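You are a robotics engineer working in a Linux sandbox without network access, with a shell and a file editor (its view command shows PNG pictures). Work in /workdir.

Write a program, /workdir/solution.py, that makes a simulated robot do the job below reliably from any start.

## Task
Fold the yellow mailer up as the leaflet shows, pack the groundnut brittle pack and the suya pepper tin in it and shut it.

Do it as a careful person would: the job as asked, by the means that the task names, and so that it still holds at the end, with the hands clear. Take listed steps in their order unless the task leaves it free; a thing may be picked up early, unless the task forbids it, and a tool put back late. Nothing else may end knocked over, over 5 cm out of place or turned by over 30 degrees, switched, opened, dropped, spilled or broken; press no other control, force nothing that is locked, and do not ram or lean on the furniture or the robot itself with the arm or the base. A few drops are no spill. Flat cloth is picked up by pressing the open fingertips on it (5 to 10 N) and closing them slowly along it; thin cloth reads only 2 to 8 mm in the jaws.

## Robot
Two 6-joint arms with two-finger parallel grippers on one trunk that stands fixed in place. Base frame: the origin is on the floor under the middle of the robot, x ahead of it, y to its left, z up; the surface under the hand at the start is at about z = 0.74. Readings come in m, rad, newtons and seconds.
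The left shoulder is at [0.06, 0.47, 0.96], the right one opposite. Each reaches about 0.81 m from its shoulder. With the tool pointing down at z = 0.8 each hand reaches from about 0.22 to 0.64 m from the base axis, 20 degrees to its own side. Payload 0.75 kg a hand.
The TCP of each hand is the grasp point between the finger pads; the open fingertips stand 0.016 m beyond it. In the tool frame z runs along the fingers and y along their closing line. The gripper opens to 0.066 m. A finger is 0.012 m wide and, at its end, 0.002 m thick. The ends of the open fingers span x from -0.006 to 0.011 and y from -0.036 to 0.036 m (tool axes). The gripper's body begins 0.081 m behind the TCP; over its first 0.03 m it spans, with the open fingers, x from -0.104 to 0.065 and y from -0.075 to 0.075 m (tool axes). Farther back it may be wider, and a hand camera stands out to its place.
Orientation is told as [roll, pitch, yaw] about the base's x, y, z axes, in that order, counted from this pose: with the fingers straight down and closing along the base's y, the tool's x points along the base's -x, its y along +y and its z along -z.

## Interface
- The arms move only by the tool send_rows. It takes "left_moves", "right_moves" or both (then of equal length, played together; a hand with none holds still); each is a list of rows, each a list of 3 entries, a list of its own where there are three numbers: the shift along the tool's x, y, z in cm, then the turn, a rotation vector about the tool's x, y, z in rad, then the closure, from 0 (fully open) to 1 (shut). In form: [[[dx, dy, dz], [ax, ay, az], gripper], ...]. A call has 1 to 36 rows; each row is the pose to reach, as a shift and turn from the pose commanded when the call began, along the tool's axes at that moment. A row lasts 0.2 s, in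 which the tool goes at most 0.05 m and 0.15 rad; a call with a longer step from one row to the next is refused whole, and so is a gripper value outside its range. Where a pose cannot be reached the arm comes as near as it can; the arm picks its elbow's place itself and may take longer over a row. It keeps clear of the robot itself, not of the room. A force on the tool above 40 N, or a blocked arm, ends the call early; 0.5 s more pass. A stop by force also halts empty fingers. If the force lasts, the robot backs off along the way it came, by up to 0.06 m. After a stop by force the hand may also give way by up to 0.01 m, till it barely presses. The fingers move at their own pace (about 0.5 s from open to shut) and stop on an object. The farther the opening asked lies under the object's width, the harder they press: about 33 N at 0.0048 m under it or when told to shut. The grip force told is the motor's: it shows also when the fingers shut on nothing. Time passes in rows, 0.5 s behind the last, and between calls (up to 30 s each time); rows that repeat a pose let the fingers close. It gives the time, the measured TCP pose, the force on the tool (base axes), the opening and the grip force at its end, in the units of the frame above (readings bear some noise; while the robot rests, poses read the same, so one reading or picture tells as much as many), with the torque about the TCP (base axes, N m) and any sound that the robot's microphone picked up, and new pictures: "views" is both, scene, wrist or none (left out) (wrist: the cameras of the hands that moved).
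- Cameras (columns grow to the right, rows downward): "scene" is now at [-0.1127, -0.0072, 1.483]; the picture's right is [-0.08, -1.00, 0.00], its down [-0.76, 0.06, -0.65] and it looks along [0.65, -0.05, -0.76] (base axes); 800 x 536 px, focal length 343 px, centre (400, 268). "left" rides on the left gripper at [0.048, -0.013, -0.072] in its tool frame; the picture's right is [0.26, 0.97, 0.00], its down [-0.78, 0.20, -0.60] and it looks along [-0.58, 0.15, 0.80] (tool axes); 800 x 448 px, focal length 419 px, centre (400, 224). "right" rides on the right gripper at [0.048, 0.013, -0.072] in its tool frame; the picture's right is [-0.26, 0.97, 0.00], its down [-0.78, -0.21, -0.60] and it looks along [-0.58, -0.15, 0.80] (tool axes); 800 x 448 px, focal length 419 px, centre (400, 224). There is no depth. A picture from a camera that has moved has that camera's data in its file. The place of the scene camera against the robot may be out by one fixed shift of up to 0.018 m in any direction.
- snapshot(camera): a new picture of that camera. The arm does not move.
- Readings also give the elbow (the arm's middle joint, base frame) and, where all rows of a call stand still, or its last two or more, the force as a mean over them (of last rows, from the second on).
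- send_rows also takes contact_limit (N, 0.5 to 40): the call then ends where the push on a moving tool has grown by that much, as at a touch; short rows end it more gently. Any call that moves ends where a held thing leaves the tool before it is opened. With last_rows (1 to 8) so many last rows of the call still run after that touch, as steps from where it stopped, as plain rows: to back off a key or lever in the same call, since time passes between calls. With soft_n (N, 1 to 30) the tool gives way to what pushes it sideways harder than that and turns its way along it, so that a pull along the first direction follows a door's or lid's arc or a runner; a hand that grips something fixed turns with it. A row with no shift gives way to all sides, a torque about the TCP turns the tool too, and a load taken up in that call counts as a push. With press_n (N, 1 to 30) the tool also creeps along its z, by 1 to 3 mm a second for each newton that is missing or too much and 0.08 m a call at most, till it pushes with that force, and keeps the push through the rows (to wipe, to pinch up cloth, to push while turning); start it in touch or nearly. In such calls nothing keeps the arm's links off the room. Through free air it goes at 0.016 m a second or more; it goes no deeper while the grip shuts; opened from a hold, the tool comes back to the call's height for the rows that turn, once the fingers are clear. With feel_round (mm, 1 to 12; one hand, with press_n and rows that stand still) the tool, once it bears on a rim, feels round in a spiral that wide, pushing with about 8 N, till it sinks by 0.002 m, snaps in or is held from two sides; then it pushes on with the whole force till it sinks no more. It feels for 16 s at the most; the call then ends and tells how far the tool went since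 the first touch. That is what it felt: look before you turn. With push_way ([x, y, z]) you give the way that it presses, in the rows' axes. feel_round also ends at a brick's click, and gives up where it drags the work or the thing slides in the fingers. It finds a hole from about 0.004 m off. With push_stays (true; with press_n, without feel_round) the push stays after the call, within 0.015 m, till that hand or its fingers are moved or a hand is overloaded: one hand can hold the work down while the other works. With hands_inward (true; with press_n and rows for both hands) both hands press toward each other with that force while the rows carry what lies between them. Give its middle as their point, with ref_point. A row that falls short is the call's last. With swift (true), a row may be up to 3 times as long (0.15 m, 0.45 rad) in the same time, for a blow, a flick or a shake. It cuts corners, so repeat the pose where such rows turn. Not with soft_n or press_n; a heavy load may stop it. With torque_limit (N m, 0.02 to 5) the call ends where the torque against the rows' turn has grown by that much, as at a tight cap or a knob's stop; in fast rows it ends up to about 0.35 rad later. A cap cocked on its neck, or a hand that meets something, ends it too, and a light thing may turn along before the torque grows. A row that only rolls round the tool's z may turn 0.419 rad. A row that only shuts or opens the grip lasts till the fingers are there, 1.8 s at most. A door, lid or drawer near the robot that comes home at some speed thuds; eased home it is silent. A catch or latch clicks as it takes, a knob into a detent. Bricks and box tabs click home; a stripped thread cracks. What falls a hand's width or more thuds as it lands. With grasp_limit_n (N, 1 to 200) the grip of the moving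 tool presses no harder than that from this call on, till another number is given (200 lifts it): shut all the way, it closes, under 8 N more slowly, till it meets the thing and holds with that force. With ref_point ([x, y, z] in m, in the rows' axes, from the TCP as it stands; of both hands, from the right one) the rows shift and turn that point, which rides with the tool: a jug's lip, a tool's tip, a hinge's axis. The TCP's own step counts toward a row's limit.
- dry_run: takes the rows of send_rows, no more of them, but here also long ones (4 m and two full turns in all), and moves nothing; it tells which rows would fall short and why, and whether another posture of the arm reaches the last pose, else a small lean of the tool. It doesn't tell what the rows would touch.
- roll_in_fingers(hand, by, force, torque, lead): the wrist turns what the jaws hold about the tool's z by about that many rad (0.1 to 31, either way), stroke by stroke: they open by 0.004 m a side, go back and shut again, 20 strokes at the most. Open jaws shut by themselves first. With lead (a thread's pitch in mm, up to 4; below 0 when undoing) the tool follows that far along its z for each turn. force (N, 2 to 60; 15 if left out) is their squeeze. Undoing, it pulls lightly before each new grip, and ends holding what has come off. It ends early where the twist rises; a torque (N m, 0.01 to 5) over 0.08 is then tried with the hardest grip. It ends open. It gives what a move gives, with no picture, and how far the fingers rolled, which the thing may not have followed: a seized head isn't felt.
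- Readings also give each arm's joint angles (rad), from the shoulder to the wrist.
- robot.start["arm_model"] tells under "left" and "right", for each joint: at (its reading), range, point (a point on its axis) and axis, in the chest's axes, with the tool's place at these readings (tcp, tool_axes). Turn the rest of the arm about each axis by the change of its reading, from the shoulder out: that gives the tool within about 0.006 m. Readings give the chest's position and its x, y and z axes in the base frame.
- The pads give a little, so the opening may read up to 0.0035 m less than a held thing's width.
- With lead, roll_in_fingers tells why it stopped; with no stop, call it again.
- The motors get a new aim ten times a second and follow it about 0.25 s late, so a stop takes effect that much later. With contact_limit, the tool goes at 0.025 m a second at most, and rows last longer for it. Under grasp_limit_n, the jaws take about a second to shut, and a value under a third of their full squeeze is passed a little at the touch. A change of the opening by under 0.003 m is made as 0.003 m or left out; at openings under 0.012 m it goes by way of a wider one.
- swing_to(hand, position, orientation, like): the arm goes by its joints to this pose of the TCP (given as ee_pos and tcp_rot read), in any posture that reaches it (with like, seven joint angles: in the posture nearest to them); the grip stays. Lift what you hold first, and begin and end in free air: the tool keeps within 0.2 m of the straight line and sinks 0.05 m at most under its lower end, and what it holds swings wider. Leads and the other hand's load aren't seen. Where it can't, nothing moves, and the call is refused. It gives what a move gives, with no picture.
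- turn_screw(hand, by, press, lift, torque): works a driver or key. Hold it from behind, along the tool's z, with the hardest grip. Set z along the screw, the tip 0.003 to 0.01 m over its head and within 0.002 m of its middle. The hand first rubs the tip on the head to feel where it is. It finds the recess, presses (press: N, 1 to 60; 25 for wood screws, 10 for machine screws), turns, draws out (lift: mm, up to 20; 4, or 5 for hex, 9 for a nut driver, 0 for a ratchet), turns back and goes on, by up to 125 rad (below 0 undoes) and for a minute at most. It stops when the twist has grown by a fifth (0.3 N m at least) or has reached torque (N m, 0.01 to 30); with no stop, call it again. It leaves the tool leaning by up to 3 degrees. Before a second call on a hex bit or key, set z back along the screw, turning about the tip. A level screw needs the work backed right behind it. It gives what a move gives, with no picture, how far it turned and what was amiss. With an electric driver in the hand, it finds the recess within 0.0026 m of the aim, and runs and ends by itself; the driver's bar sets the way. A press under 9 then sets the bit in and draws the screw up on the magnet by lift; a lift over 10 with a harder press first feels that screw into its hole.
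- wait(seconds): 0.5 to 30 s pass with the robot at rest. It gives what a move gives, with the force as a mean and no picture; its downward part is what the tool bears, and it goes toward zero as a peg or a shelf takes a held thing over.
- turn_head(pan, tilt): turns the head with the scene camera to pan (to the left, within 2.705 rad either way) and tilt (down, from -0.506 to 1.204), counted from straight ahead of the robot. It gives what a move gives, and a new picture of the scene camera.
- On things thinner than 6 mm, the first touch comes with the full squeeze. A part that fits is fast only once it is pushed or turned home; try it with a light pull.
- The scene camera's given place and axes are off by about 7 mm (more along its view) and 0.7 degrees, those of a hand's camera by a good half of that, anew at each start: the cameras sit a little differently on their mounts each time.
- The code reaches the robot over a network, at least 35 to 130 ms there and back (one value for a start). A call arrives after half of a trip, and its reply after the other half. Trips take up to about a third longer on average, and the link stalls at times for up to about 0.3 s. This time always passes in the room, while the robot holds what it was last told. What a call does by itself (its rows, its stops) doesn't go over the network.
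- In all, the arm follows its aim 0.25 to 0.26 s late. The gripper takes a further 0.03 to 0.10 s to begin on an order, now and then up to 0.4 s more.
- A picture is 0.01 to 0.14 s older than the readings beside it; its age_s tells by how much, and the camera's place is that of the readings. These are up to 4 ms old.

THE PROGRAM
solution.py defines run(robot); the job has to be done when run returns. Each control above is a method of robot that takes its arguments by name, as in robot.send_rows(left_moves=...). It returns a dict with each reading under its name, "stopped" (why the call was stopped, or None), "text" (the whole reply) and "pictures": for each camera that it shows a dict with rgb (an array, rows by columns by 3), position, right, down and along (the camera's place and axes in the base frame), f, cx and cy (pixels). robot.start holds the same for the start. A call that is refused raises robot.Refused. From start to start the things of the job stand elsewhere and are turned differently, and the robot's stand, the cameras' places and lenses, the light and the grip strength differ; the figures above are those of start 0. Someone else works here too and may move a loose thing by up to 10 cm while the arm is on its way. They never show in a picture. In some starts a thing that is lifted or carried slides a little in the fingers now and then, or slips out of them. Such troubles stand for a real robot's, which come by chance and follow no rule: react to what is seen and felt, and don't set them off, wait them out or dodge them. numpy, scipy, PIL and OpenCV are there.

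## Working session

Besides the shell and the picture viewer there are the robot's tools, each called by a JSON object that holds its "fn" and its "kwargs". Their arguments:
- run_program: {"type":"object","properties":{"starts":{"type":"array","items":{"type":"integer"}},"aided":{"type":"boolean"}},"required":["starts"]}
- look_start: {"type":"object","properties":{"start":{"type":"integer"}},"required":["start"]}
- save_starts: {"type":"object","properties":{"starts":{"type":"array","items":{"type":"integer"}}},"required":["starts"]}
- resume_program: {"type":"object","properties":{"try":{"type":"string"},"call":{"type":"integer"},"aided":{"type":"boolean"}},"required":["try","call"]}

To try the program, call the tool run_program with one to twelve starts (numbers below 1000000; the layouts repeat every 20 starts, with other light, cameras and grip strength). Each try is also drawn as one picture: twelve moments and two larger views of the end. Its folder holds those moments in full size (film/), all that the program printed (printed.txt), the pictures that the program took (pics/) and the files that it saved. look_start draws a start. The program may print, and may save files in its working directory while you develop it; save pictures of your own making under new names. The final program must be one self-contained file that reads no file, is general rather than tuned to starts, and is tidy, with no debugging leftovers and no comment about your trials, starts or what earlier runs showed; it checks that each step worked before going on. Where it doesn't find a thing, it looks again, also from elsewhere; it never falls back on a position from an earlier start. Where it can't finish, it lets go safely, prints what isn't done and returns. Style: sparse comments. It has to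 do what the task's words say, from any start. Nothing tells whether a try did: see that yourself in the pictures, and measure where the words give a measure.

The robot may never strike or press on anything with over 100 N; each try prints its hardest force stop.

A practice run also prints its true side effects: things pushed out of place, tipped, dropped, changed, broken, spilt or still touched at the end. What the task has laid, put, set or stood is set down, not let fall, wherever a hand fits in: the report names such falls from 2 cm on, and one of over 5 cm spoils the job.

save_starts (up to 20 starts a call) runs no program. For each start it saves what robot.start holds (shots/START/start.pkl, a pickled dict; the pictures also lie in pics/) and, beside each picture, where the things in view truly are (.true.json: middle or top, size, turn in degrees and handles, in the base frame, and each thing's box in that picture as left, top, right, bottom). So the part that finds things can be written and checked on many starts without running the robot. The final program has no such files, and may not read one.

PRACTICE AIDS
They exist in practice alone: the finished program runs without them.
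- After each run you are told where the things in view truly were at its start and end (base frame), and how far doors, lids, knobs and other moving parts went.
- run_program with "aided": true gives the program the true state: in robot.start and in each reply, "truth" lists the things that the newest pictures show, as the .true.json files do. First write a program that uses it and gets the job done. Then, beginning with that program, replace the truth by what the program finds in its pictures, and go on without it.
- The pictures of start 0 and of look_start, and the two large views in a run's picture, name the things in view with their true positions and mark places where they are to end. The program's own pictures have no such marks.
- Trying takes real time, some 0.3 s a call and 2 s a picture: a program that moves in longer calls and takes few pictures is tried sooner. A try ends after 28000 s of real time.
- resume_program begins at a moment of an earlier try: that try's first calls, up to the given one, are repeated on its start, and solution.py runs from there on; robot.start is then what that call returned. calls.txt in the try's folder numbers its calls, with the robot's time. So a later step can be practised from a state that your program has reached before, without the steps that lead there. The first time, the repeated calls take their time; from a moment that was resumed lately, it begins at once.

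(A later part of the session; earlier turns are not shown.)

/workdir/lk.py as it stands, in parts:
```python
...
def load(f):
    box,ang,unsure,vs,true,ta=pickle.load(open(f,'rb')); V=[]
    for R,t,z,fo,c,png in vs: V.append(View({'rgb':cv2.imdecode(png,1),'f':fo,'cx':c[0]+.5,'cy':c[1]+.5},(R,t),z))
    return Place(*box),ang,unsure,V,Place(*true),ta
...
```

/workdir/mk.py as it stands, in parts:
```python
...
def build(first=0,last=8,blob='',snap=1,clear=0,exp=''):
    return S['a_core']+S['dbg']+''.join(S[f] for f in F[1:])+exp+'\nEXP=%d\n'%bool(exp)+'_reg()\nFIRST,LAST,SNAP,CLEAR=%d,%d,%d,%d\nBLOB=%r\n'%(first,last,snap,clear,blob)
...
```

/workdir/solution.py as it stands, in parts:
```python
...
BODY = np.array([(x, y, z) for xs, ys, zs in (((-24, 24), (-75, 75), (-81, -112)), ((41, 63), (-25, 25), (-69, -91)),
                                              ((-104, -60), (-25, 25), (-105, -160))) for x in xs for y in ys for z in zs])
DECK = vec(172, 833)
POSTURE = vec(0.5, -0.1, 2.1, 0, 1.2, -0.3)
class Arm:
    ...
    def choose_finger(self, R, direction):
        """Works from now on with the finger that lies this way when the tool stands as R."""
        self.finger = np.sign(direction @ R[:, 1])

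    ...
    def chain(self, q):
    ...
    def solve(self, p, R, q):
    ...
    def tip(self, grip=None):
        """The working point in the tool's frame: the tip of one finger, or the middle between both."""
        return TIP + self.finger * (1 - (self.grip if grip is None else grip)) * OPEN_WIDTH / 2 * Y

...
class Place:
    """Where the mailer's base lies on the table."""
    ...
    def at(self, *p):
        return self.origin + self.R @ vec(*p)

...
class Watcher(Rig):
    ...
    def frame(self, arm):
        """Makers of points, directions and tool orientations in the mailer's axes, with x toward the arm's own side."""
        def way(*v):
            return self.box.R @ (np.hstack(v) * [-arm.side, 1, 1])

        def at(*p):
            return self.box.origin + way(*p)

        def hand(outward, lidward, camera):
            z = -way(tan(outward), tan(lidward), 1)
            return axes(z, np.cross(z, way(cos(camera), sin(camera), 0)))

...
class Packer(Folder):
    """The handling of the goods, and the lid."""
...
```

```bash
cd /workdir && cat src/dbg.py | head -150; cat lg; cat sm.py
```

```text
import pickle, base64
SHORT={'front wall':'F','back wall':'B','lid':'lid','tuck flap':'tuck','left front ear':'lfe','right front ear':'rfe','left back ear':'lbe','right back ear':'rbe','left outer wall':'lo','left wall top':'lt','left inner wall':'li','right outer wall':'ro','right wall top':'rt','right inner wall':'ri','left lid wing':'lw','right lid wing':'rw'}
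class Log:
    def __init__(s): s.seen={}; s.f=None; s.place=None; s.n=0; s.tag=''; s.T={}; s.last=''; s.warn=set(); s.A=None; s.H={}; s.gap={}; s.lim=8
    def __call__(s,*a):
        if s.f is None: s.f=open('log.txt','w')
        print(*a,file=s.f); s.f.flush()
    def truth(s,r):
        for t in r.get('truth',[]) or []: s.T[t['name']]=t
        T=s.T; o=''
        if 'yellow mailer' in T:
            m=T['yellow mailer']; o+='M(%d %d %d)y%d t%d '%(*[round(v*1000) for v in m['centre']],m['yaw'],m['tilt'])
        for k,v in SHORT.items():
            if 'yellow mailer '+k in T:
                a=round(T['yellow mailer '+k]['now'])
                if abs(a-s.seen.get(v,0))>=1: o+='%s=%d '%(v,a); s.seen[v]=a
        h=o.split('t',1)[0]
        if h==s.last: o=o.split(' ',4)[-1]
        s.last=h; return '# '+o if o else ''
    def angles(s): return s.A if s.A is not None else {k[14:]:v['now'] for k,v in s.T.items() if 'now' in v}
    def clear(s,arm,p,R,grip):
        H={k:s.place.local(v@R.T+p) for k,v in hand_points(arm.side,grip).items()}; s.H[arm.name]=H
        for k,v in gaps(H,s.angles()).items(): s.gap[arm.name[0]+':'+k]=min(v,s.gap.get(arm.name[0]+':'+k,99))
        if len(s.H)==2:
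            from scipy.spatial import cKDTree
            a,b=[np.vstack(list(h.values()))[::3] for h in s.H.values()]; s.gap['hands']=min(s.gap.get('hands',99),cKDTree(a).query(b,distance_upper_bound=60)[0].min()-15)
    def reach(s,arm,q,p,R,grip=1.):
        s.grip=grip
        e=np.linalg.norm(arm.chain(q)[0]-p)
        if e>1 or (q<arm.limits[:,0]+.03).any() or (q>arm.limits[:,1]-.05).any() or q[2]<0.3: s.warn.add('REACH %s %.0f %s'%(arm.name,e,np.round(q,1)))
        P=GB@R.T+p
        d=np.hypot(np.maximum(P[:,0]-172,0),np.maximum(P[:,2]-833,0)).min()
        if d<14: s.warn.add('DECK %s %.0f'%(arm.name,d))
        if s.place is not None and CLEAR: s.clear(arm,p,R,s.grip)
        if P[:,2].min()<746: s.warn.add('TABLE %s %.0f'%(arm.name,P[:,2].min()-740))
    def note(s,rig,arms):
        s.reply=r=rig.reply; f=lambda v:' '.join('%.0f'%x for x in v)
        fr=sys._getframe(2)
        while fr.f_code.co_name in('go','both','move'): fr=fr.f_back
        t='%d %s:%d '%(getattr(rig.robot,'n',0),fr.f_code.co_name,fr.f_lineno-fr.f_code.co_firstlineno)
        s.place=rig.box; B=s.place.R if s.place else np.eye(3); c=s.place.origin if s.place else 0
        for a in arms:
            if fr.f_code.co_name in('rest','survey'): continue
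            p=a.pose()[0]; t+='|%s p(%s) e(%s) F(%s) w%.0f '%(a.name[0].upper(),f((p-c)@B),f((p-a.aim[0])@B),f(vec(*r[a.name+'_wrist_force'])@B),a.width)
        if r.get('stopped'): t+='STOP '+str(r['stopped'])[:200]
        ex=[l for l in r['text'].split('\n') if not l.startswith(('left_','right_','clock','chest','head','left joints','right joints','stop'))]
        t+=' '.join('%s=%.0f'%(k,v) for k,v in s.gap.items() if v<(2 if 'fing' in k else s.lim)); s.gap={}
        if s.warn: t+=' '+' '.join({w[:4]:w for w in sorted(s.warn,reverse=True)}.values()); s.warn=set()
        s(t,' '.join(ex)[:200],s.truth(r))
    def snap(s,job):
        if SNAP: s('snap',s.truth(job.robot.snapshot(camera='scene')))
    def surveyed(s,job):
        s.err=job.box.values-s.true_place().values if s.T else 0*Z
        s('surveyed',job.box.values,'err',s.err,'head',job.head*[1,1,1,57,57,57],[np.degrees(a.offset) for a in job.arms])
    def looked(s,job,found,views,unsure):
        t='  look%d %s'%(len(views),s.fit); s.fit=''
        if s.T: a=s.angles(); pickle.dump((job.box.values,job.angles,unsure,[(v.R,v.t,v.zoom,v.f,v.centre,cv2.imencode('.png',v.rgb)[1]) for v in views],s.true_place().values+s.err,a),open('look_%03d.pkl'%job.robot.n,'wb'))
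        if not found: return s(t+'NOTHING')
        P,A=found; t+='(%.0f %.0f %.0f) '%tuple(P.values)
        if s.T:
            d=P.values-s.true_place().values-s.err; t+='d(%.1f %.1f %.1f) '%(*(np.r_[d[:2],0]@P.R)[:2],(d[2]+180)%360-180)
        s(t+' '.join('%s=%.0f'%(SHORT[k],A[k])+('/%.0f'%a[k] if s.T else '') for k in unsure))
    def found(s,good,share,place=None):
        t='  %s %s %s share %.2f '%(sys._getframe(1).f_code.co_name,good.name[-4:],(place or good.place).values.round(),share); m=s.T.get(good.name[4:])
        if m:
            d=(place or good.place).values-[m['centre'][0]*1000,m['centre'][1]*1000,m['yaw']]-s.err; t+='d(%.1f %.1f %.0f) z%.0f tilt%d'%(d[0],d[1],0 if good.round else (d[2]+90)%180-90,m['centre'][2]*1000-749,m['tilt'])
        s(t)
    def prepare(s,robot):
        if BLOB: Rig.__init__=lambda job,robot: job.__dict__.update(robot=robot,reply=robot.start)
        return robot
    def begin(s,job):
        robot=job.robot; s.err=0*Z
        if BLOB:
            n,st,s.T,s.err=pickle.loads(base64.b64decode(BLOB)); job.__dict__.update(st); job.robot=Counted(robot,n); job.pictures={}; job.goal=job.goal or Place(*BLANK_PLACE); job.__dict__.setdefault('rolled',set()); job.__dict__.setdefault('cameras','scene')
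        else: job.robot=Counted(robot); s.truth(robot.start)
        return job
    def mark(s,job,name):
        st={k:v for k,v in job.__dict__.items() if k not in('robot','reply','pictures')}
        if isinstance(job.robot,Counted): pickle.dump((job.robot.n,st,s.T,s.err),open('state_%s.pkl'%name,'wb')); s('== checkpoint',name,'call',job.robot.n,'t',job.reply['clock'],'clicks',job.clicks)
    def side(s,arm,tag):
        if s.T:
            a=s.angles(); o,t,i=[a[arm.name+k] for k in(' outer wall',' wall top',' inner wall')]
            s('    tab',tag,'w%.1f g%.0f'%(arm.width,s.reply[arm.name+'_gripper_force']),o,t,i,'X %.2f z %.2f'%(98.2+65.1*cos(o)+6.8*cos(o+t)+63.9*cos(o+t+i),1.5+65.1*sin(o)+6.8*sin(o+t)+63.9*sin(o+t+i)-1.7))
    def skip(s,job,number):
        if EXP:
            if not number: experiment(job)
            return True
        if FIRST<number<=LAST+1: s.mark(job,number)
        return not FIRST<=number<=LAST
    def true_place(s):
        m=s.T['yellow mailer']; return Place(m['centre'][0]*1000,m['centre'][1]*1000,m['yaw'])
LOG=Log()
GB=np.array([(x,y,z) for xs,ys,zs in (((-24,24),(-75,75),(-81,-112)),((41,63),(-25,25),(-69,-91)),((-104,-60),(-25,25),(-105,-160))) for x in xs for y in ys for z in zs],float)
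np.set_printoptions(precision=2,suppress=True,linewidth=200)


class Counted:
    def __init__(s,robot,n=0): s._r=robot; s.n=n; s.start=robot.start; s.Refused=robot.Refused
    def __getattr__(s,k):
        f=getattr(s._r,k)
        def g(**kw):
            r=f(**kw); s.n+=1
            if k in('snapshot','turn_head'):
                for t in r.get('truth',[]) or []: LOG.T[t['name']]=t
            return r
        return g
import sys,types
def _reg():
    m=types.ModuleType('sol'); sys.modules['sol']=m
    for k,v in list(globals().items()):
        if isinstance(v,type) and k in ('Arm','Place','Good'): v.__module__='sol'; setattr(m,k,v)



def _box(x,y,z,st=9):
    g=[np.linspace(a,b,max(2,int(abs(b-a)/st)+1)) for a,b in (x,y,z)]
    P=np.stack(np.meshgrid(*g),-1).reshape(-1,3)
    return P[sum((P[:,i]==g[i][0])|(P[:,i]==g[i][-1]) for i in range(3))>0]
_HP={}
def hand_points(side,grip):
    k=(side,round(grip,1))
    if k not in _HP:
        F=[]
        for z in np.arange(6,-81,-6.):
            f=min(1,(16-z)/65); P=_box((-2-22*f,8+18*f),(6*f,2.2+26*f),(z,z),6)+[0,33*(1-k[1]),0]; F+=[P,P*[1,-1,1]]
        _HP[k]={'fing':np.vstack(F),'rail':_box((-24,24),(-75,75),(-112,-81)),'cam':_box((24,63),(-14*side-11,-14*side+11),(-91,-69)),
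                'hous':np.r_[_box((-104,-60),(-25,25),(-160,-105)),_box((-60,-24),(-15,15),(-150,-115))],'wrist':_box((-28,28),(-30,30),(-215,-112),14)}
    return _HP[k]
_SD={}
def gaps(H,angles):
    if not _SD:
        for n,pn in PANELS.items():
            m=np.zeros((700,700),np.uint8); cv2.fillPoly(m,[np.int32(np.round(np.array(pn[3])+[350,250]))],1); _SD[n]=cv2.distanceTransform(1-m,cv2.DIST_L2,5)
    out={}
    for n,(R,t) in fold(angles).items():
        for k,P in H.items():
            Q=(P-t)@R; ij=np.clip(np.int32(Q[:,:2]+[350.5,250.5]),0,699)
            d=np.hypot(_SD[n][ij[:,1],ij[:,0]],np.maximum(abs(Q[:,2]-1.5)-1.5,0)).min()
            if k!='fing' or d<2 and LOG.A is not None: out[k+'/'+SHORT.get(n,n)]=d
    return out
#!/bin/bash
R=$(ls -d /workdir/runs/* | tail -1); [ -n "$1" ] && R=$(ls -d /workdir/runs/$1* | tail -1)
grep -v '^left [0-9]\|^right [0-9]\|^snap *$\|^[0-9]* rest:3 *$' $R/log.txt | grep -v '^[0-9]* withdraw[^#]*$' | sed 's/\(r[0-9]* q[0-9.]* o[0-9.]* \)\+\(r[0-9]* q\)/..\2/g' | cut -c1-${2:-230}; grep -i -A12 traceback $R/printed.txt
# sm.py prefix : one line per stage (calls, sequence of steps, stops), for each run with this prefix
import sys,glob,re
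KEY={'slide:':'slide','take_up:6':'take','pry_front_ear':'pry','raise_front_wall:18':'spat','crease_front_wall:11':'over','clamp_front_wall:4':'clamp','raise_back_wall:13':'grab','raise_side:1':'rs','roll_side:5':'roll','shift_tray':'shift','fold_wings':'wings','fold_tuck':'tuck','tuck_in':'in'}
for R in sorted(glob.glob('/workdir/runs/%s*'%sys.argv[1])):
    o=R.split('/')[-1]+' '; seq=[]; last=None
    for l in open(R+'/log.txt'):
        m=re.match(r'\d+ (\w+):(\d+)',l)
        if m:
            f=m.group(1)
            if f!=last and f in('slide','take_up','pry_front_ear','crease_front_wall','clamp_front_wall','raise_back_wall','scoop_side','roll_side','shift_tray','fold_wings','fold_tuck','tuck_in','raise_front_wall','seat_tabs','pry_side','carry','lift_lid','press_lid'):
                seq.append({'take_up':'T','slide':'S','pry_front_ear':'pry','crease_front_wall':'over','clamp_front_wall':'ears','raise_back_wall':'back','scoop_side':'scoop','raise_front_wall':'spat','roll_side':'roll','seat_tabs':'seat','shift_tray':'shift','fold_wings':'wings','fold_tuck':'tuck','tuck_in':'in','pry_side':'ps'}.get(f,f))
            if f not in('nod','pinch_card','hold_shut'): last=f
        if l.startswith('STOPPED'): seq.append('[!%s]'%l[8:38].strip())
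        if l.startswith('FAILED'): seq.append('FAILED')
        m=re.match(r'== checkpoint (\d+) call (\d+)',l)
        if m: seq.append('|%s@%s'%m.groups())
        if 'NOTHING' in l: seq.append('<none>')
        m=re.search(r'look\d .*r(-?\d+) q([\d.]+) o\S+ \(.*?\) d\((\S+) (\S+) (\S+)\)(.*)',l)
        if m:
            if max(abs(float(m.group(3))),abs(float(m.group(4))))>5 or float(m.group(2))<.6: seq.append('<q%s d%s,%s>'%m.group(2,3,4))
    print(o+' '.join(seq))
```

```bash
cd /workdir && ./lg 076_start104 200 | awk '/checkpoint 4 /,/checkpoint 5 /' | head -70
```

```text
== checkpoint 4 call 94 t 246.1 clicks 0
95 clamp_front_wall:5 |L p(-58 -62 131) e(1 -0 0) F(-5 -3 1) w38   
  look2 r0 q0.96 o0.96 (354 1 -91) d(0.6 0.7 0.8) 
96 clamp_front_wall:7 |L p(-39 -60 61) e(1 0 2) F(-5 -3 2) w38   
97 clamp_front_wall:8 |L p(-33 -56 11) e(2 3 1) F(-1 -0 2) w9   
98 clamp_front_wall:9 |L p(-33 -60 4) e(2 -1 -1) F(-5 -2 24) w2   # M(342 0 742)y-91 t0 F=91 
99 crease_front_ear:6 |R p(138 -91 58) e(10 1 33) F(5 -3 2) w51  DECK right 14 right hand out of reach, approached as far as the arm can: row 20 (row 20: the arm would meet the robot's body; short by 
STOPPED out of reach
102 withdraw:12 |R p(333 -25 181) e(1 -5 -9) F(-1 1 -3) w51   # M(342 -1 742)y-91 t0 
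103 withdraw:5 |L p(-32 -60 4) e(3 -0 -0) F(-1 -1 3) w26   # M(346 -2 742)y-90 t0 F=89 
104 withdraw:9 |L p(-52 -62 151) e(1 -0 1) F(0 1 -4) w26   # M(346 -2 742)y-91 t0 
  look1 r0 q0.97 o0.97 (357 0 -91) d(-0.6 0.9 0.8) rfe=-16/-18 rbe=-0/0 F=88/89
107 clamp_front_wall:5 |L p(-59 -63 132) e(0 -0 1) F(-5 -2 1) w38   
  look2 r0 q0.96 o0.95 (357 -0 -91) d(-0.1 0.9 0.9) 
108 clamp_front_wall:7 |L p(-39 -62 59) e(1 -1 0) F(-5 -3 1) w38   
109 clamp_front_wall:8 |L p(-33 -58 11) e(2 1 1) F(-6 -3 3) w10   
110 clamp_front_wall:9 |L p(-34 -59 4) e(1 0 -0) F(-7 -3 25) w2   # M(346 -2 742)y-90 t0 F=90 
111 crease_front_ear:6 |R p(136 -90 48) e(8 1 23) F(4 -1 2) w51  DECK right 14 right hand out of reach, approached as far as the arm can: row 21 (row 21: the arm would meet the robot's body; short by 
STOPPED out of reach
112 withdraw:5 |R p(136 -90 48) e(-0 0 -0) F(4 -3 2) w51   # F=89 
115 withdraw:5 |L p(-31 -61 5) e(4 -2 0) F(-3 -2 2) w26   # M(349 -3 742)y-91 t0 
  look1 r0 q0.97 o0.97 (360 -1 -91) d(-0.5 0.9 0.7) rfe=-15/-18 rbe=1/0 F=88/89
119 clamp_front_wall:5 |L p(-59 -63 131) e(-0 -0 1) F(-6 -4 2) w38   
  look2 r0 q0.96 o0.96 (360 -1 -91) d(-0.4 1.4 0.6) 
120 clamp_front_wall:7 |L p(-41 -61 59) e(-1 0 -0) F(-5 -3 1) w38   
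121 clamp_front_wall:8 |L p(-35 -58 10) e(0 2 -0) F(-5 -3 3) w10   
122 clamp_front_wall:9 |L p(-34 -59 4) e(1 0 -0) F(-8 -3 26) w2   # M(350 -4 742)y-91 t0 F=90 
123 crease_front_ear:6 |R p(133 -91 38) e(4 1 13) F(4 -2 2) w51  DECK right 14 right hand out of reach, approached as far as the arm can: row 21 (row 21: the arm would meet the robot's body; short by 
STOPPED out of reach
127 withdraw:5 |L p(-32 -60 4) e(3 -0 -0) F(-0 -0 1) w26   # M(354 -5 742)y-91 t0 F=88 
  look1 r0 q0.96 o0.98 (365 -3 -91) d(0.0 1.0 0.5) rfe=-17/-18 rbe=-1/0 F=88/88
131 clamp_front_wall:5 |L p(-58 -64 131) e(1 -1 0) F(-5 -3 1) w36   
  look2 r0 q0.96 o0.97 (365 -4 -91) d(0.5 1.0 0.5) 
132 clamp_front_wall:7 |L p(-39 -61 59) e(1 0 0) F(-6 -4 2) w36   
133 clamp_front_wall:8 |L p(-34 -59 11) e(1 1 1) F(-5 -3 3) w9   
134 clamp_front_wall:9 |L p(-35 -60 4) e(0 -0 -1) F(-6 -3 26) w2   # F=90 
135 crease_front_ear:6 |R p(129 -91 25) e(1 1 -0) F(4 -2 2) w53  DECK right 14  # rfe=-17 
136 crease_front_ear:8 |R p(62 -37 24) e(-0 -1 -1) F(4 -1 3) w53   # F=89 rfe=151 
137 crease_front_ear:10 |R p(62 -52 25) e(0 1 0) F(5 -2 2) w10   # M(354 -6 742)y-91 t0 rfe=169 
138 crease_front_ear:12 |R p(149 -22 110) e(-1 -0 0) F(-5 4 -3) w52   # rfe=91 
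139 catch_edge:5 |R p(155 86 7) e(-0 -0 -1) F(-1 1 2) w64   
140 catch_edge:6 |R p(153 87 1) e(5 1 1) F(13 -7 14) w66   
141 crease_back_ear:6 |R p(103 93 54) e(-0 7 14) F(-2 4 8) w64   # M(357 -3 741)y-89 t0 rbe=76 
142 crease_back_ear:9 |R p(59 85 9) e(-2 -1 -1) F(6 -5 2) w66   # M(357 -3 742)y-89 t0 rbe=167 
143 crease_back_ear:11 |R p(127 86 140) e(-1 0 1) F(-0 1 -4) w66   # M(357 -4 742)y-89 t0 rbe=88 
144 crease_ears:7 |L p(-32 -60 4) e(3 -0 -0) F(-3 -2 2) w26   # M(360 -5 742)y-89 t0 F=88 
145 crease_ears:8 |L p(-80 -64 127) e(-0 -0 0) F(7 4 -1) w26   
  look1 r0 q0.96 o0.96 (371 -3 -89) d(-0.4 0.7 0.1) rfe=91/91 rbe=88/88 F=87/88
147 slide:15 |L p(-186 -2 12) e(-1 -2 -0) F(-0 1 2) w0 |R p(185 -0 12) e(0 -0 -0) F(-1 1 3) w0   
  look1 r0 q0.91 o0.96 (370 -3 -89) d(-0.6 0.5 0.1) 
148 slide:18 |L p(-186 -2 2) e(-1 -2 -2) F(-2 -2 15) w0 |R p(187 -1 4) e(1 -1 -1) F(2 -2 19) w0   # rt=0 
149 slide:23 |L p(-190 -17 3) e(-2 -2 -1) F(2 6 3) w0 |R p(184 -20 4) e(2 1 -0) F(-2 7 5) w0   # M(344 -2 742)y-90 t0 
150 slide:25 |L p(-186 -5 32) e(-1 -3 -2) F(-0 0 -5) w0 |R p(186 -5 32) e(2 -3 -2) F(1 -1 -6) w0   
  look1 r0 q0.96 o0.97 (354 0 -90) d(-0.5 0.2 0.4) 
152 clamp_front_wall:5 |R p(59 -62 131) e(0 1 0) F(7 -3 0) w36   
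  look2 r0 q0.95 o0.96 (354 1 -90) d(-0.7 0.5 0.4) 
153 clamp_front_wall:7 |R p(40 -62 60) e(0 -0 1) F(5 -3 3) w36   
154 clamp_front_wall:8 |R p(34 -59 10) e(-1 1 -0) F(5 -3 2) w10   
155 clamp_front_wall:9 |R p(34 -59 4) e(-1 0 -0) F(8 -3 26) w2   # M(343 -2 742)y-90 t0 F=90 
156 crease_front_ear:6 |L p(-133 -90 40) e(-4 2 15) F(-4 -2 2) w51  DECK left 14 left hand out of reach, approached as far as the arm can: row 20 (row 20: the arm would meet the robot's body; short by
STOPPED out of reach
157 withdraw:5 |L p(-132 -91 40) e(0 -0 0) F(-4 -1 3) w51   # F=89 
160 withdraw:5 |R p(32 -61 4) e(-3 -1 -1) F(4 -2 2) w26   # M(348 0 742)y-90 t0 
  look1 r0 q0.95 o0.97 (358 2 -90) d(0.1 0.2 0.6) lfe=-16/-18 lbe=-0/0 F=87/89
164 clamp_front_wall:5 |R p(59 -63 131) e(-0 1 -0) F(5 -3 1) w38   
  look2 r0 q0.94 o0.96 (359 2 -90) d(-0.1 0.8 0.7) 
165 clamp_front_wall:7 |R p(40 -62 59) e(0 -1 0) F(5 -3 3) w38   
166 clamp_front_wall:8 |R p(35 -58 9) e(0 1 -1) F(5 -3 3) w10   
167 clamp_front_wall:9 |R p(34 -60 4) e(-1 -0 -0) F(5 -3 20) w2   # M(347 0 742)y-90 t0 F=90 
168 crease_front_ear:6 |L p(-129 -92 25) e(-0 -0 0) F(-3 -2 2) w51  DECK left 14  
```

```bash
cd /workdir && for s in 104 109 111 113 114 115; do grep surveyed runs/076_start$s/log.txt | cut -c1-260; done; grep -h "DECK\|REACH\|TABLE" runs/076_*/log.txt | sed 's/^[0-9]* \([a-z_]*:[0-9]*\) .* \(DECK\|REACH\|TABLE\) \([a-z]*\) \([-0-9]*\).*/\1 \2 \4/' | sort | uniq -c; cat mock.py
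```

```text
surveyed [ 286.96   85.86 -101.39] err [ 9.96  1.86 -0.39] head [ 17.38   7.63 -10.27   0.55  -0.12  -0.48] [array([-0.49, -0.07,  0.53,  1.08, -3.9 , -1.98]), array([-1.21,  0.03, -0.43,  4.51, -2.57,  1.58])]
surveyed [356.72 121.2  -68.31] err [-5.28  4.2   0.69] head [-2.22 16.82  0.97 -0.08 -0.16  0.87] [array([ 0.99,  0.46, -0.18, -3.85,  1.79, -1.78]), array([-0.29,  0.11, -0.58,  2.88,  0.98,  0.56])]
surveyed [319.71  70.41 -67.75] err [ 1.71 -4.59  0.25] head [ 12.96  -7.25 -17.4    0.75   0.46  -0.79] [array([ 0.03,  0.31, -0.35,  1.46, -0.84,  3.49]), array([ 0.49,  0.34, -0.22, -2.76,  0.54,  0.18])]
surveyed [ 319.51 -101.62  -76.19] err [-2.49  1.38 -0.19] head [-3.74 11.55  1.26  0.5   0.53  0.33] [array([-0.82,  0.02,  0.08,  1.96,  1.11, -0.18]), array([-0.55, -0.09, -0.01,  2.4 ,  0.45, -1.64])]
surveyed [ 366.41 -151.75  -99.54] err [4.41 3.25 0.46] head [ 0.42  7.14 -2.77 -0.29 -0.04  0.97] [array([-0.24,  0.23, -0.25, -0.47,  0.29, -1.24]), array([ 0.54,  0.3 , -0.21, -0.05, -1.85,  2.66])]
surveyed [ 341.52  -41.01 -114.55] err [-0.48 -0.01 -0.55] head [ 3.46 12.56 -2.33  0.37  0.25 -0.44] [array([ 0.41,  0.14, -0.13, -0.54, -0.18, -1.42]), array([ 0.11,  0.37, -0.4 , -0.34,  0.71, -1.56])]
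     12 crease_front_ear:6 DECK 14
      4 crease_front_ear:8 DECK 14
      1 crease_front_wall:8 DECK 13
      1 crease_front_wall:8 DECK 14
      1 raise_back_wall:14 DECK 13
      4 raise_back_wall:14 DECK 14
# mock.py start [x y yaw] : the whole program against a perfect robot; prints warnings only
import sys,os,pickle,json,numpy as np,mk
g={'__name__':'sol0'}; exec(compile(mk.build(snap=0,clear=int(os.environ.get('CLEAR',0))),'solution.py','exec'),g); globals().update({k:v for k,v in g.items() if k[0]!='_'})
class Bot:
    Refused=KeyError; n=0; rows=0
    def __getattr__(s,k):
        def f(**kw):
            s.n+=1; s.rows+=2.5+max(len(kw.get('left_moves',[])),len(kw.get('right_moves',[])))+5*kw.get('seconds',0); return {'stopped':None,'text':'','clock':0}
        return f
def take(self,reply):
    self.reply=reply
    if sys._getframe(3).f_code.co_name=='seat_tabs': self.clicks+=1
    LOG.A=self.angles; LOG.place=self.box
    for a in self.arms:
        a.joints=a.q-a.offset; a.width=max(5,66*(1-a.grip))
        for gd in self.goods:
            if gd.arm is a and a.grip>.99 and self.carrying: a.width=gd.width-2
Rig.take=take
OUT=[]; PTS=[]
def note(rig,arms):
    fr=sys._getframe(2)
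    while fr.f_code.co_name in('go','both','move'): fr=fr.f_back
    if LOG.warn: OUT.append('%s:%d '%(fr.f_code.co_name,fr.f_lineno-fr.f_code.co_firstlineno)+' '.join({w[:4]:w for w in sorted(LOG.warn,reverse=True)}.values()))
    g=' '.join('%s=%.0f'%(k,v) for k,v in LOG.gap.items() if v<(2 if 'fing' in k else 10)); LOG.gap={}
    if g: OUT.append('   %s:%d '%(fr.f_code.co_name,fr.f_lineno-fr.f_code.co_firstlineno)+g)
    LOG.warn=set()
LOG.note=note; LOG.f=open(os.devnull,'w'); LOG.found=lambda *a:0
_reach=LOG.reach
def reach(arm,q,p,R,grip=1.):
    _reach(arm,q,p,R,grip); PTS.append(GB@R.T+p)
    if abs(q[4])<0.3: LOG.warn.add('SING %s %.2f'%(arm.name,q[4]))
    if q[2]<0.55: LOG.warn.add('FAR %s %.2f'%(arm.name,q[2]))
LOG.reach=reach
def look(self,unsure=None,*g):
    if unsure and len(unsure)==2 and 'inner' in list(unsure)[0]: self.angles[list(unsure)[0]]=8
    if unsure and len(unsure)==1 and 'front ear' in list(unsure)[0]: self.angles[list(unsure)[0]]=16
    return 0
Watcher.look=look; Watcher.hand_view=lambda s,a:None; Good.fit=lambda s,v,p,t=0:(p,1); Packer.locate=lambda s,g:g.place
_sd=Packer.set_down
def sd(s,good,spot,heading,h): _sd(s,good,spot,heading,h); good.place=Place(*spot[:2],heading*good.arm.side)
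Packer.set_down=sd
def job_for(n):
    b=Bot(); b.start=pickle.load(open(f'shots/{n}/start.pkl','rb')); j=Packer(b); j.carrying=False
    T={t['name']:t for t in json.load(open(f'shots/{n}/pics/000_scene.true.json'))['things']}
    P=lambda t:Place(t['centre'][0]*1000,t['centre'][1]*1000,t['yaw'])
    j.box=P(T['yellow mailer'])
    for gd,a in zip(j.goods,j.arms):
        gd.arm=a; gd.place=P(T[gd.name[4:]]) if gd.name[4:] in T else None
    for a in j.arms: j.swing(a,*a.rest_pose)
    LOG.warn=set(); OUT.clear(); return j
def fold_all(j):
    T=[]; j.goal=j.box
    j.carrying=False
    for gd in j.goods: gd.place=Place(400,455*gd.arm.side,40*gd.arm.side)
    def pack(): j.place_tray(); j.carrying=True; j.pack(); j.carrying=False
    for st in (j.front_wall,j.ears,j.back_and_side,j.other_side,pack,j.shut):
        r=j.robot.rows; st(); T.append(round((j.robot.rows-r)/5))
    return T
if __name__=='__main__':
    j=job_for(int(sys.argv[1])); j.box=Place(*map(float,sys.argv[2:5])); print(fold_all(j),j.robot.n); j.angles.update({'lid':70,'tuck flap':48}); j.lift_lid(j.right); j.rest(); j.angles.update({'lid':70,'tuck flap':100}); j.press_lid(j.right); j.rest(); j.angles.update({'lid':35,'tuck flap':42}); j.box=Place(372,100,-110); j.carry(Place(*TRAY_PLACE)); print('\n'.join(OUT))
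```

```bash
cd /workdir && ./lg 076_start114 210 | awk '/checkpoint 8 /,/checkpoint 9 /' | head -75
```

```text
== checkpoint 8 call 240 t 668.7 clicks 4
241 fold_wings:17 |L p(-131 93 178) e(-1 -1 -0) F(-6 -9 -2) w36 |R p(130 94 179) e(1 1 0) F(6 -10 -2) w36   
  look1 r0 q0.91 o0.96 (363 1 -90) d(0.5 0.1 0.0) 
242 fold_wings:19 |L p(-121 81 139) e(-0 -1 -0) F(0 0 2) w36 |R p(121 82 140) e(0 -0 1) F(-1 2 3) w36   
243 pinch_card:1 |L p(-121 81 138) e(-0 -1 -1) F(1 3 5) w2 |R p(121 82 140) e(0 -0 0) F(-1 3 5) w2   # lid=-16 
244 fold_wings:21 |L p(-87 26 142) e(-1 0 -1) F(-8 -6 1) w2 |R p(85 26 143) e(-0 0 1) F(6 -6 1) w2   # M(362 -2 741)y-90 t0 B=91 lid=-1 lw=91 rw=91 
245 fold_wings:22 |L p(-87 -20 75) e(-1 3 0) F(2 -1 4) w2 |R p(85 -20 76) e(-1 3 1) F(-3 -0 3) w2   # M(365 -2 741)y-90 t0 lid=58 lw=90 rw=90 
247 fold_wings:24 |L p(-88 -23 79) e(-1 -1 -2) F(6 1 -5) w16 |R p(88 -22 81) e(0 -0 -0) F(-5 1 -5) w16   # M(364 -2 741)y-90 t0 F=90 lid=37 lw=87 rw=87 
248 fold_wings:27 |L p(-136 -32 141) e(0 -0 0) F(6 2 -3) w16 |R p(134 -33 141) e(-1 -1 0) F(-7 2 -5) w16   
  look3 r0 q0.86 o0.86 (368 1 -90) d(0.3 -0.3 -0.0) lid=35/37 tuck=-3/-1 lw=85/87 rw=84/87
250 fold_tuck:8 |R p(109 -24 192) e(0 1 -1) F(3 -4 3) w36 |L p(-35 101 119) e(1 -3 -0) F(-6 -10 3) w0   
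  look3 r0 q0.83 o0.86 (367 1 -90) d(0.1 -1.0 -0.0) 
251 fold_tuck:10 |R p(93 -24 191) e(-1 2 -2) F(2 -4 4) w36 |L p(17 70 79) e(2 -2 0) F(-5 -8 3) w0   
252 fold_tuck:11 |R p(63 -25 192) e(-1 0 -1) F(4 -4 3) w36 |L p(16 59 80) e(1 0 0) F(8 12 -6) w0   
253 pinch_card:1 |R p(63 -24 192) e(-1 1 -1) F(4 -4 1) w2   # lid=32 tuck=-2 
254 fold_tuck:14 |R p(63 -37 133) e(-1 -3 -2) F(2 -5 3) w2 |L p(16 57 83) e(1 -1 4) F(5 7 -2) w0   # M(369 -1 742)y-89 t0 lid=39 tuck=88 lw=88 rw=88 
255 fold_tuck:14 |R p(65 -43 164) e(1 -0 -4) F(-3 5 -1) w2 |L p(16 57 83) e(1 -1 3) F(-1 -1 -2) w0   # M(368 -3 742)y-90 t0 lid=37 tuck=42 lw=87 rw=87 
256 fold_tuck:17 |R p(174 -43 166) e(-0 -0 -1) F(-3 5 -6) w26 |L p(-175 94 150) e(-1 2 1) F(3 10 -4) w0   # M(368 -3 741)y-90 t0 lid=36 
  look3 r0 q0.95 o0.94 (373 -0 -89) d(0.7 0.4 0.2) lid=36/36 tuck=43/42 lw=84/87 rw=80/87
== checkpoint in call 257 t 734.7 clicks 4
258 tuck_in:20 |R p(-21 -50 195) e(1 -0 1) F(9 -7 -2) w66 |L p(-71 112 93) e(2 -0 1) F(-5 -8 3) w0   
  look3 r0 q0.93 o0.95 (372 0 -90) d(0.2 -0.2 -0.5) 
259 tuck_in:22 |R p(-22 -49 179) e(-1 1 -0) F(-2 1 2) w66 |L p(-22 79 50) e(0 -2 -2) F(-6 -9 3) w0   
260 tuck_in:23 |L p(-22 66 53) e(-0 -0 1) F(7 12 -6) w0   
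261 lead:2 |R p(-23 -38 97) e(-1 -1 -0) F(3 -7 4) w50 |L p(-22 67 54) e(-0 1 2) F(1 4 -3) w0   # M(371 -3 741)y-90 t0 lid=54 tuck=121 lw=88 rw=88 
262 lead:2 |R p(-18 -40 67) e(4 8 -0) F(-3 0 9) w50 |L p(-22 65 54) e(-0 -1 2) F(-1 2 -4) w0   # M(370 -4 741)y-89 t0 lid=68 tuck=126 lw=89 rw=89 
263 tuck_in:32 |L p(-205 99 121) e(8 1 -1) F(-0 -2 0) w0 STOP stopped in row 14 (right hand): the held thing left the tool; the commanded pose is now the measured one  # M(370 -5 741)y-89 t0 lid=71 tuck=127 
STOPPED stopped in row 14 (right hand): the held thing left the tool; the commanded pose is now the measured one
268 withdraw:9 |R p(2 -61 148) e(1 -0 -2) F(-1 0 -5) w51   # M(372 -12 741)y-88 t0 lid=56 tuck=74 lw=88 rw=88 
  look3 r0 q0.88 o0.97 (377 -10 -88) d(1.0 0.1 -0.5) lid=55/56 tuck=73/74 lw=72/88 rw=84/88
271 carry:13 |L p(-121 3 38) e(1 -1 1) F(-3 -5 4) w0 |R p(122 4 37) e(0 -1 -0) F(2 -4 4) w0   
  look3 r0 q0.90 o0.98 (376 -9 -88) d(0.6 -0.1 -0.4) 
272 carry:19 |L p(-96 -2 36) e(4 -6 -0) F(-15 5 -8) w0 |R p(102 7 36) e(2 3 -0) F(17 6 -7) w0   # M(356 -6 742)y-90 t0 tuck=73 lw=89 rw=89 
273 carry:20 |L p(-210 4 107) e(-0 -0 -1) F(3 5 -5) w0 |R p(210 4 106) e(0 -1 -2) F(-1 5 -5) w0   # M(356 -4 741)y-90 t0 lid=55 lw=88 rw=88 
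  look3 r0 q0.90 o0.97 (360 -1 -89) d(0.4 -0.3 0.1) lid=55/55 tuck=73/73 lw=72/88 rw=84/88
275 lift_lid:4 |R p(99 -67 106) e(0 -1 -2) F(2 -3 4) w21   
276 lift_lid:5 |R p(64 -66 106) e(0 -0 -1) F(3 -3 5) w21   
277 pinch_card:1 |R p(64 -66 105) e(-0 -0 -2) F(2 -3 3) w2   # M(358 -3 741)y-90 t0 lid=56 tuck=71 
278 lift_lid:7 |R p(64 -43 147) e(-0 -3 -4) F(-1 1 -7) w2   # M(361 -3 742)y-90 t0 lid=37 tuck=69 lw=87 rw=87 
279 lift_lid:10 |R p(175 -44 145) e(1 -0 -1) F(-1 3 -6) w26   # M(361 -3 741)y-90 t0 
  look3 r0 q0.94 o0.95 (366 -1 -89) d(1.2 0.1 0.3) lid=36/37 tuck=69/69 lw=86/87 rw=83/87
== checkpoint in call 280 t 797.6 clicks 4
281 tuck_in:20 |R p(-21 -51 174) e(1 -1 0) F(8 -3 -0) w66 |L p(-70 111 92) e(3 -2 -0) F(-5 -9 3) w0   
  look3 r0 q0.92 o0.95 (365 -1 -90) d(1.1 -0.6 -0.3) 
282 tuck_in:22 |R p(-21 -50 159) e(0 -0 0) F(-1 1 3) w66 |L p(-22 80 51) e(1 -1 -1) F(-5 -8 4) w0   
283 tuck_in:23 |L p(-22 66 52) e(0 -0 -0) F(7 11 -6) w0   
284 lead:2 |R p(-22 -38 97) e(-0 -0 -0) F(8 -7 2) w52 |L p(-21 65 53) e(1 -1 1) F(6 12 -4) w0   # M(362 -3 741)y-90 t0 lid=53 tuck=122 lw=88 rw=88 
285 lead:2 |R p(-18 -42 66) e(4 5 -2) F(-3 1 6) w50 |L p(-21 65 54) e(1 -1 2) F(3 5 -3) w0   # M(362 -5 741)y-89 t0 lid=71 tuck=123 lw=89 rw=89 
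286 tuck_in:32 |L p(-213 100 123) e(-0 2 1) F(3 10 -4) w0   # tuck=122 
287 tuck_in:36 |R p(-18 6 69) e(4 8 2) F(10 -5 13) w65   # M(361 -5 741)y-89 t0 F=89 lid=91 tuck=88 
288 hold_shut:2 |R p(-18 6 68) e(4 8 1) F(5 -2 18) w65   # M(361 -4 741)y-89 t0 
290 hold_shut:6 |R p(-21 -1 137) e(1 1 0) F(-1 1 -5) w66   # M(361 -3 741)y-89 t0 lid=92 
  look3 r0 q0.89 o0.96 (365 -1 -89) d(0.8 -0.8 -0.3) lid=90/92 tuck=80/88 lw=69/89 rw=71/89
== checkpoint 9 call 291 t 851.2 clicks 4
```

```bash
cd /workdir && cat > dk.py <<'E'
import sys,pickle,numpy as np,mk
g={'__name__':'sol0'}; exec(compile(mk.build(snap=0),'solution.py','exec'),g); globals().update({k:v for k,v in g.items() if k[0]!='_'})
n,st,T,err=pickle.load(open('runs/076_start104/state_4.pkl','rb'))
j=Packer.__new__(Packer); j.__dict__.update(st)
for name,box,p in (('right',(354,1,-91),(138,-91,58)),('right',(357,0,-91),(136,-90,48)),('right',(360,-1,-91),(133,-91,38)),('right',(365,-4,-91),(129,-91,25)),('left',(354,1,-90),(133,-90,40)),('left',(359,2,-90),(129,-92,25))):
    arm=getattr(j,name); j.box=Place(*box); at,way,hand=j.frame(arm); R=hand(20,0,180); arm.choose_finger(R,way(Y)); arm.grip=.21
    q=arm.solve(at(p)-R@arm.tip(),R,POSTURE)
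    for qq in (q,q-arm.offset):
        P,Q=arm.chain(qq)[:2]; B=P+BODY@Q.T; d=B[:,::2]-DECK; k=np.linalg.norm(np.maximum(d,0),axis=1).argmin(); print(name,d[k].round(),end='  ')
    print()
E
python3 dk.py; grep -h "out of reach" runs/076_start104/calls.txt | head -5; sed -n 99,101p runs/076_start104/calls.txt | cut -c1-300
```

```text
right [-13.  47.]  right [-20.  44.]  
right [-9. 37.]  right [-17.  35.]  
right [-7. 27.]  right [-15.  25.]  
right [-2. 14.]  right [-10.  12.]  
left [-9. 29.]  left [-17.  34.]  
left [-6. 14.]  left [-14.  19.]  
99 262.1 s send_rows
100 263.7 s send_rows
101 265.9 s send_rows
```

```bash
cd /workdir && ./lg 076_start104 250 | awk '/checkpoint 3 /,/checkpoint 4 /' | tail -32; for s in 109 111 113 114 115; do ./lg 076_start$s 150 | grep -A3 "crease_front_wall:8" | sed -n 2p;  ./lg 076_start$s 150 | grep -B1 "crease_front_wall:8" | head -1; done
```

```text
66 raise_front_wall:26 |R p(170 -46 73) e(-0 1 -1) F(-0 -0 -4) w66   # F=34 rfe=5 
67 unpin:2 |L p(-58 -3 112) e(0 1 1) F(5 5 -4) w0   
  look1 r0 q0.97 o0.98 (359 1 -89) d(-0.6 0.4 0.1) F=33/34 rfe=6/5
69 pin:4 |L p(-23 64 113) e(2 -0 1) F(-5 -5 2) w0   
  look2 r0 q0.97 o0.98 (359 1 -89) d(-0.5 0.0 0.1) 
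70 pin:6 |L p(15 73 13) e(-0 -1 1) F(-5 -7 3) w0   
71 pin:7 |L p(16 74 5) e(1 -0 0) F(-4 -2 19) w0   # M(350 -1 742)y-89 t0 
72 crease_front_wall:8 |R p(25 -129 21) e(1 0 -2) F(0 0 2) w0  DECK right 14  
73 crease_front_wall:11 |R p(21 -41 42) e(-3 -27 15) F(-2 -1 -2) w0 |L p(18 72 6) e(3 -2 1) F(-2 -3 4) w10 STOP stopped in row 26 (left hand): the force on the tool passed its limit at 40 N (the readings are from after the stop); the commanded pose i
STOPPED stopped in row 26 (left hand): the force on the tool passed its limit at 40 N (the readings are from after the stop); the commanded pose is now the measured one
74 withdraw:5 |R p(21 -41 42) e(0 -0 -1) F(-6 4 -2) w26   # M(398 -2 742)y-85 t0 F=67 rfe=5 
75 withdraw:9 |R p(35 -51 153) e(1 2 3) F(0 1 -4) w26   # M(399 -2 742)y-85 t0 F=62 
77 withdraw:5 |L p(18 72 7) e(1 -0 1) F(1 -1 1) w26   # M(403 -4 741)y-85 t0 
78 withdraw:9 |L p(-13 80 148) e(-2 2 -2) F(2 1 -4) w26   # M(403 -3 742)y-85 t0 
  look1 ..r35 q0.92 o0.92 (417 -1 -85) d(0.3 3.6 0.4) F=64/62 rfe=7/5 lfe=4/0
81 slide:15 |L p(-185 -3 11) e(-0 -3 -1) F(0 0 2) w0 |R p(186 -2 11) e(1 -2 -2) F(-0 0 2) w0   
  look1 r0 q0.84 o0.90 (419 -0 -85) d(-0.1 6.3 0.2) 
82 slide:18 |L p(-185 -5 3) e(0 -2 -2) F(1 1 12) w0 |R p(187 -3 4) e(1 -1 -0) F(3 -3 19) w0   # rt=0 
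83 slide:23 |L p(-194 -54 3) e(-3 -1 -1) F(1 6 4) w0 |R p(181 -89 5) e(3 2 0) F(0 7 6) w0   # M(341 -1 742)y-90 t0 
84 slide:25 |L p(-187 -9 32) e(-2 -3 -2) F(-0 -1 -5) w0 |R p(187 -14 32) e(2 -3 -3) F(0 -1 -6) w0   
  look1 r0 q0.96 o0.98 (351 1 -90) d(-0.2 -0.1 0.4) 
86 pin:4 |L p(-24 64 112) e(1 0 0) F(-5 -6 2) w0   
  look2 r0 q0.95 o0.98 (351 1 -90) d(0.0 -0.0 0.3) 
87 pin:6 |L p(15 75 12) e(0 1 0) F(-6 -7 3) w0   
88 pin:7 |L p(17 77 6) e(2 3 1) F(-2 -0 18) w0   # M(341 -2 742)y-90 t0 
89 crease_front_wall:8 |R p(24 -111 51) e(-0 -1 -0) F(-1 1 2) w0   
90 crease_front_wall:11 |R p(21 -18 33) e(-3 -4 5) F(14 -12 19) w0 |L p(15 77 5) e(0 3 0) F(-4 -3 18) w0   # M(343 0 741)y-91 t0 F=144 rfe=-13 rt=1 
92 crease_front_wall:16 |R p(23 -96 99) e(-1 0 0) F(-1 0 -6) w0   # M(343 0 742)y-91 t0 F=90 rfe=-18 
93 unpin:2 |L p(-61 89 110) e(0 1 1) F(5 8 -2) w0   
94 rest:3   # lfe=-18 
  look1 r0 q0.96 o0.97 (353 2 -91) d(0.1 0.4 0.8) F=89/90 rfe=-16/-18 lfe=-17/-18
== checkpoint 4 call 94 t 246.1 clicks 0
64 crease_front_wall:11 |L p(-23 -18 30) e(1 -4 2) F(-12 -12 18) w0 |R p(-16 77 6) e(-1 3 1) F(5 -3 17) w0   # M(368 -7 741)y-91 t0 F=143 lfe=-11 rfe=
62 pin:7 |R p(-17 75 6) e(-2 1 2) F(9 -7 21) w0   # M(366 -6 742)y-92 t0 
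64 crease_front_wall:11 |L p(-16 -19 32) e(8 -5 4) F(-4 -6 12) w0 |R p(-15 78 5) e(-0 4 1) F(7 -4 20) w0   # M(361 0 741)y-89 t0 F=142 lfe=-11 rfe=-11
62 pin:7 |R p(-17 76 6) e(-2 2 1) F(8 -8 21) w0   # M(358 3 742)y-90 t0 
64 crease_front_wall:11 |L p(-11 -22 34) e(13 -8 7) F(-3 -8 12) w0 |R p(-16 75 4) e(-1 1 -1) F(4 -1 19) w0   # M(364 -2 741)y-90 t0 F=142 lfe=-9 rfe=-
62 pin:7 |R p(-16 75 3) e(-1 1 -2) F(4 -2 20) w0   # M(364 -2 742)y-90 t0 
78 crease_front_wall:11 |L p(-21 -19 32) e(3 -5 4) F(-11 -12 17) w0 |R p(-16 77 5) e(-1 3 1) F(5 -3 18) w0   # M(358 -14 741)y-92 t0 F=144 lfe=-13 rfe
76 pin:7 |R p(-17 75 7) e(-2 1 2) F(6 -4 21) w0   # M(354 -12 742)y-93 t0 
64 crease_front_wall:11 |R p(14 -22 32) e(-10 -8 5) F(4 -7 13) w0 |L p(16 74 5) e(1 0 1) F(-6 -5 20) w0   # M(360 6 741)y-90 t0 F=142 lfe=-9 rfe=-9 rt
62 pin:7 |L p(16 75 5) e(1 1 1) F(-6 -4 20) w0   # M(360 6 742)y-90 t0 
```

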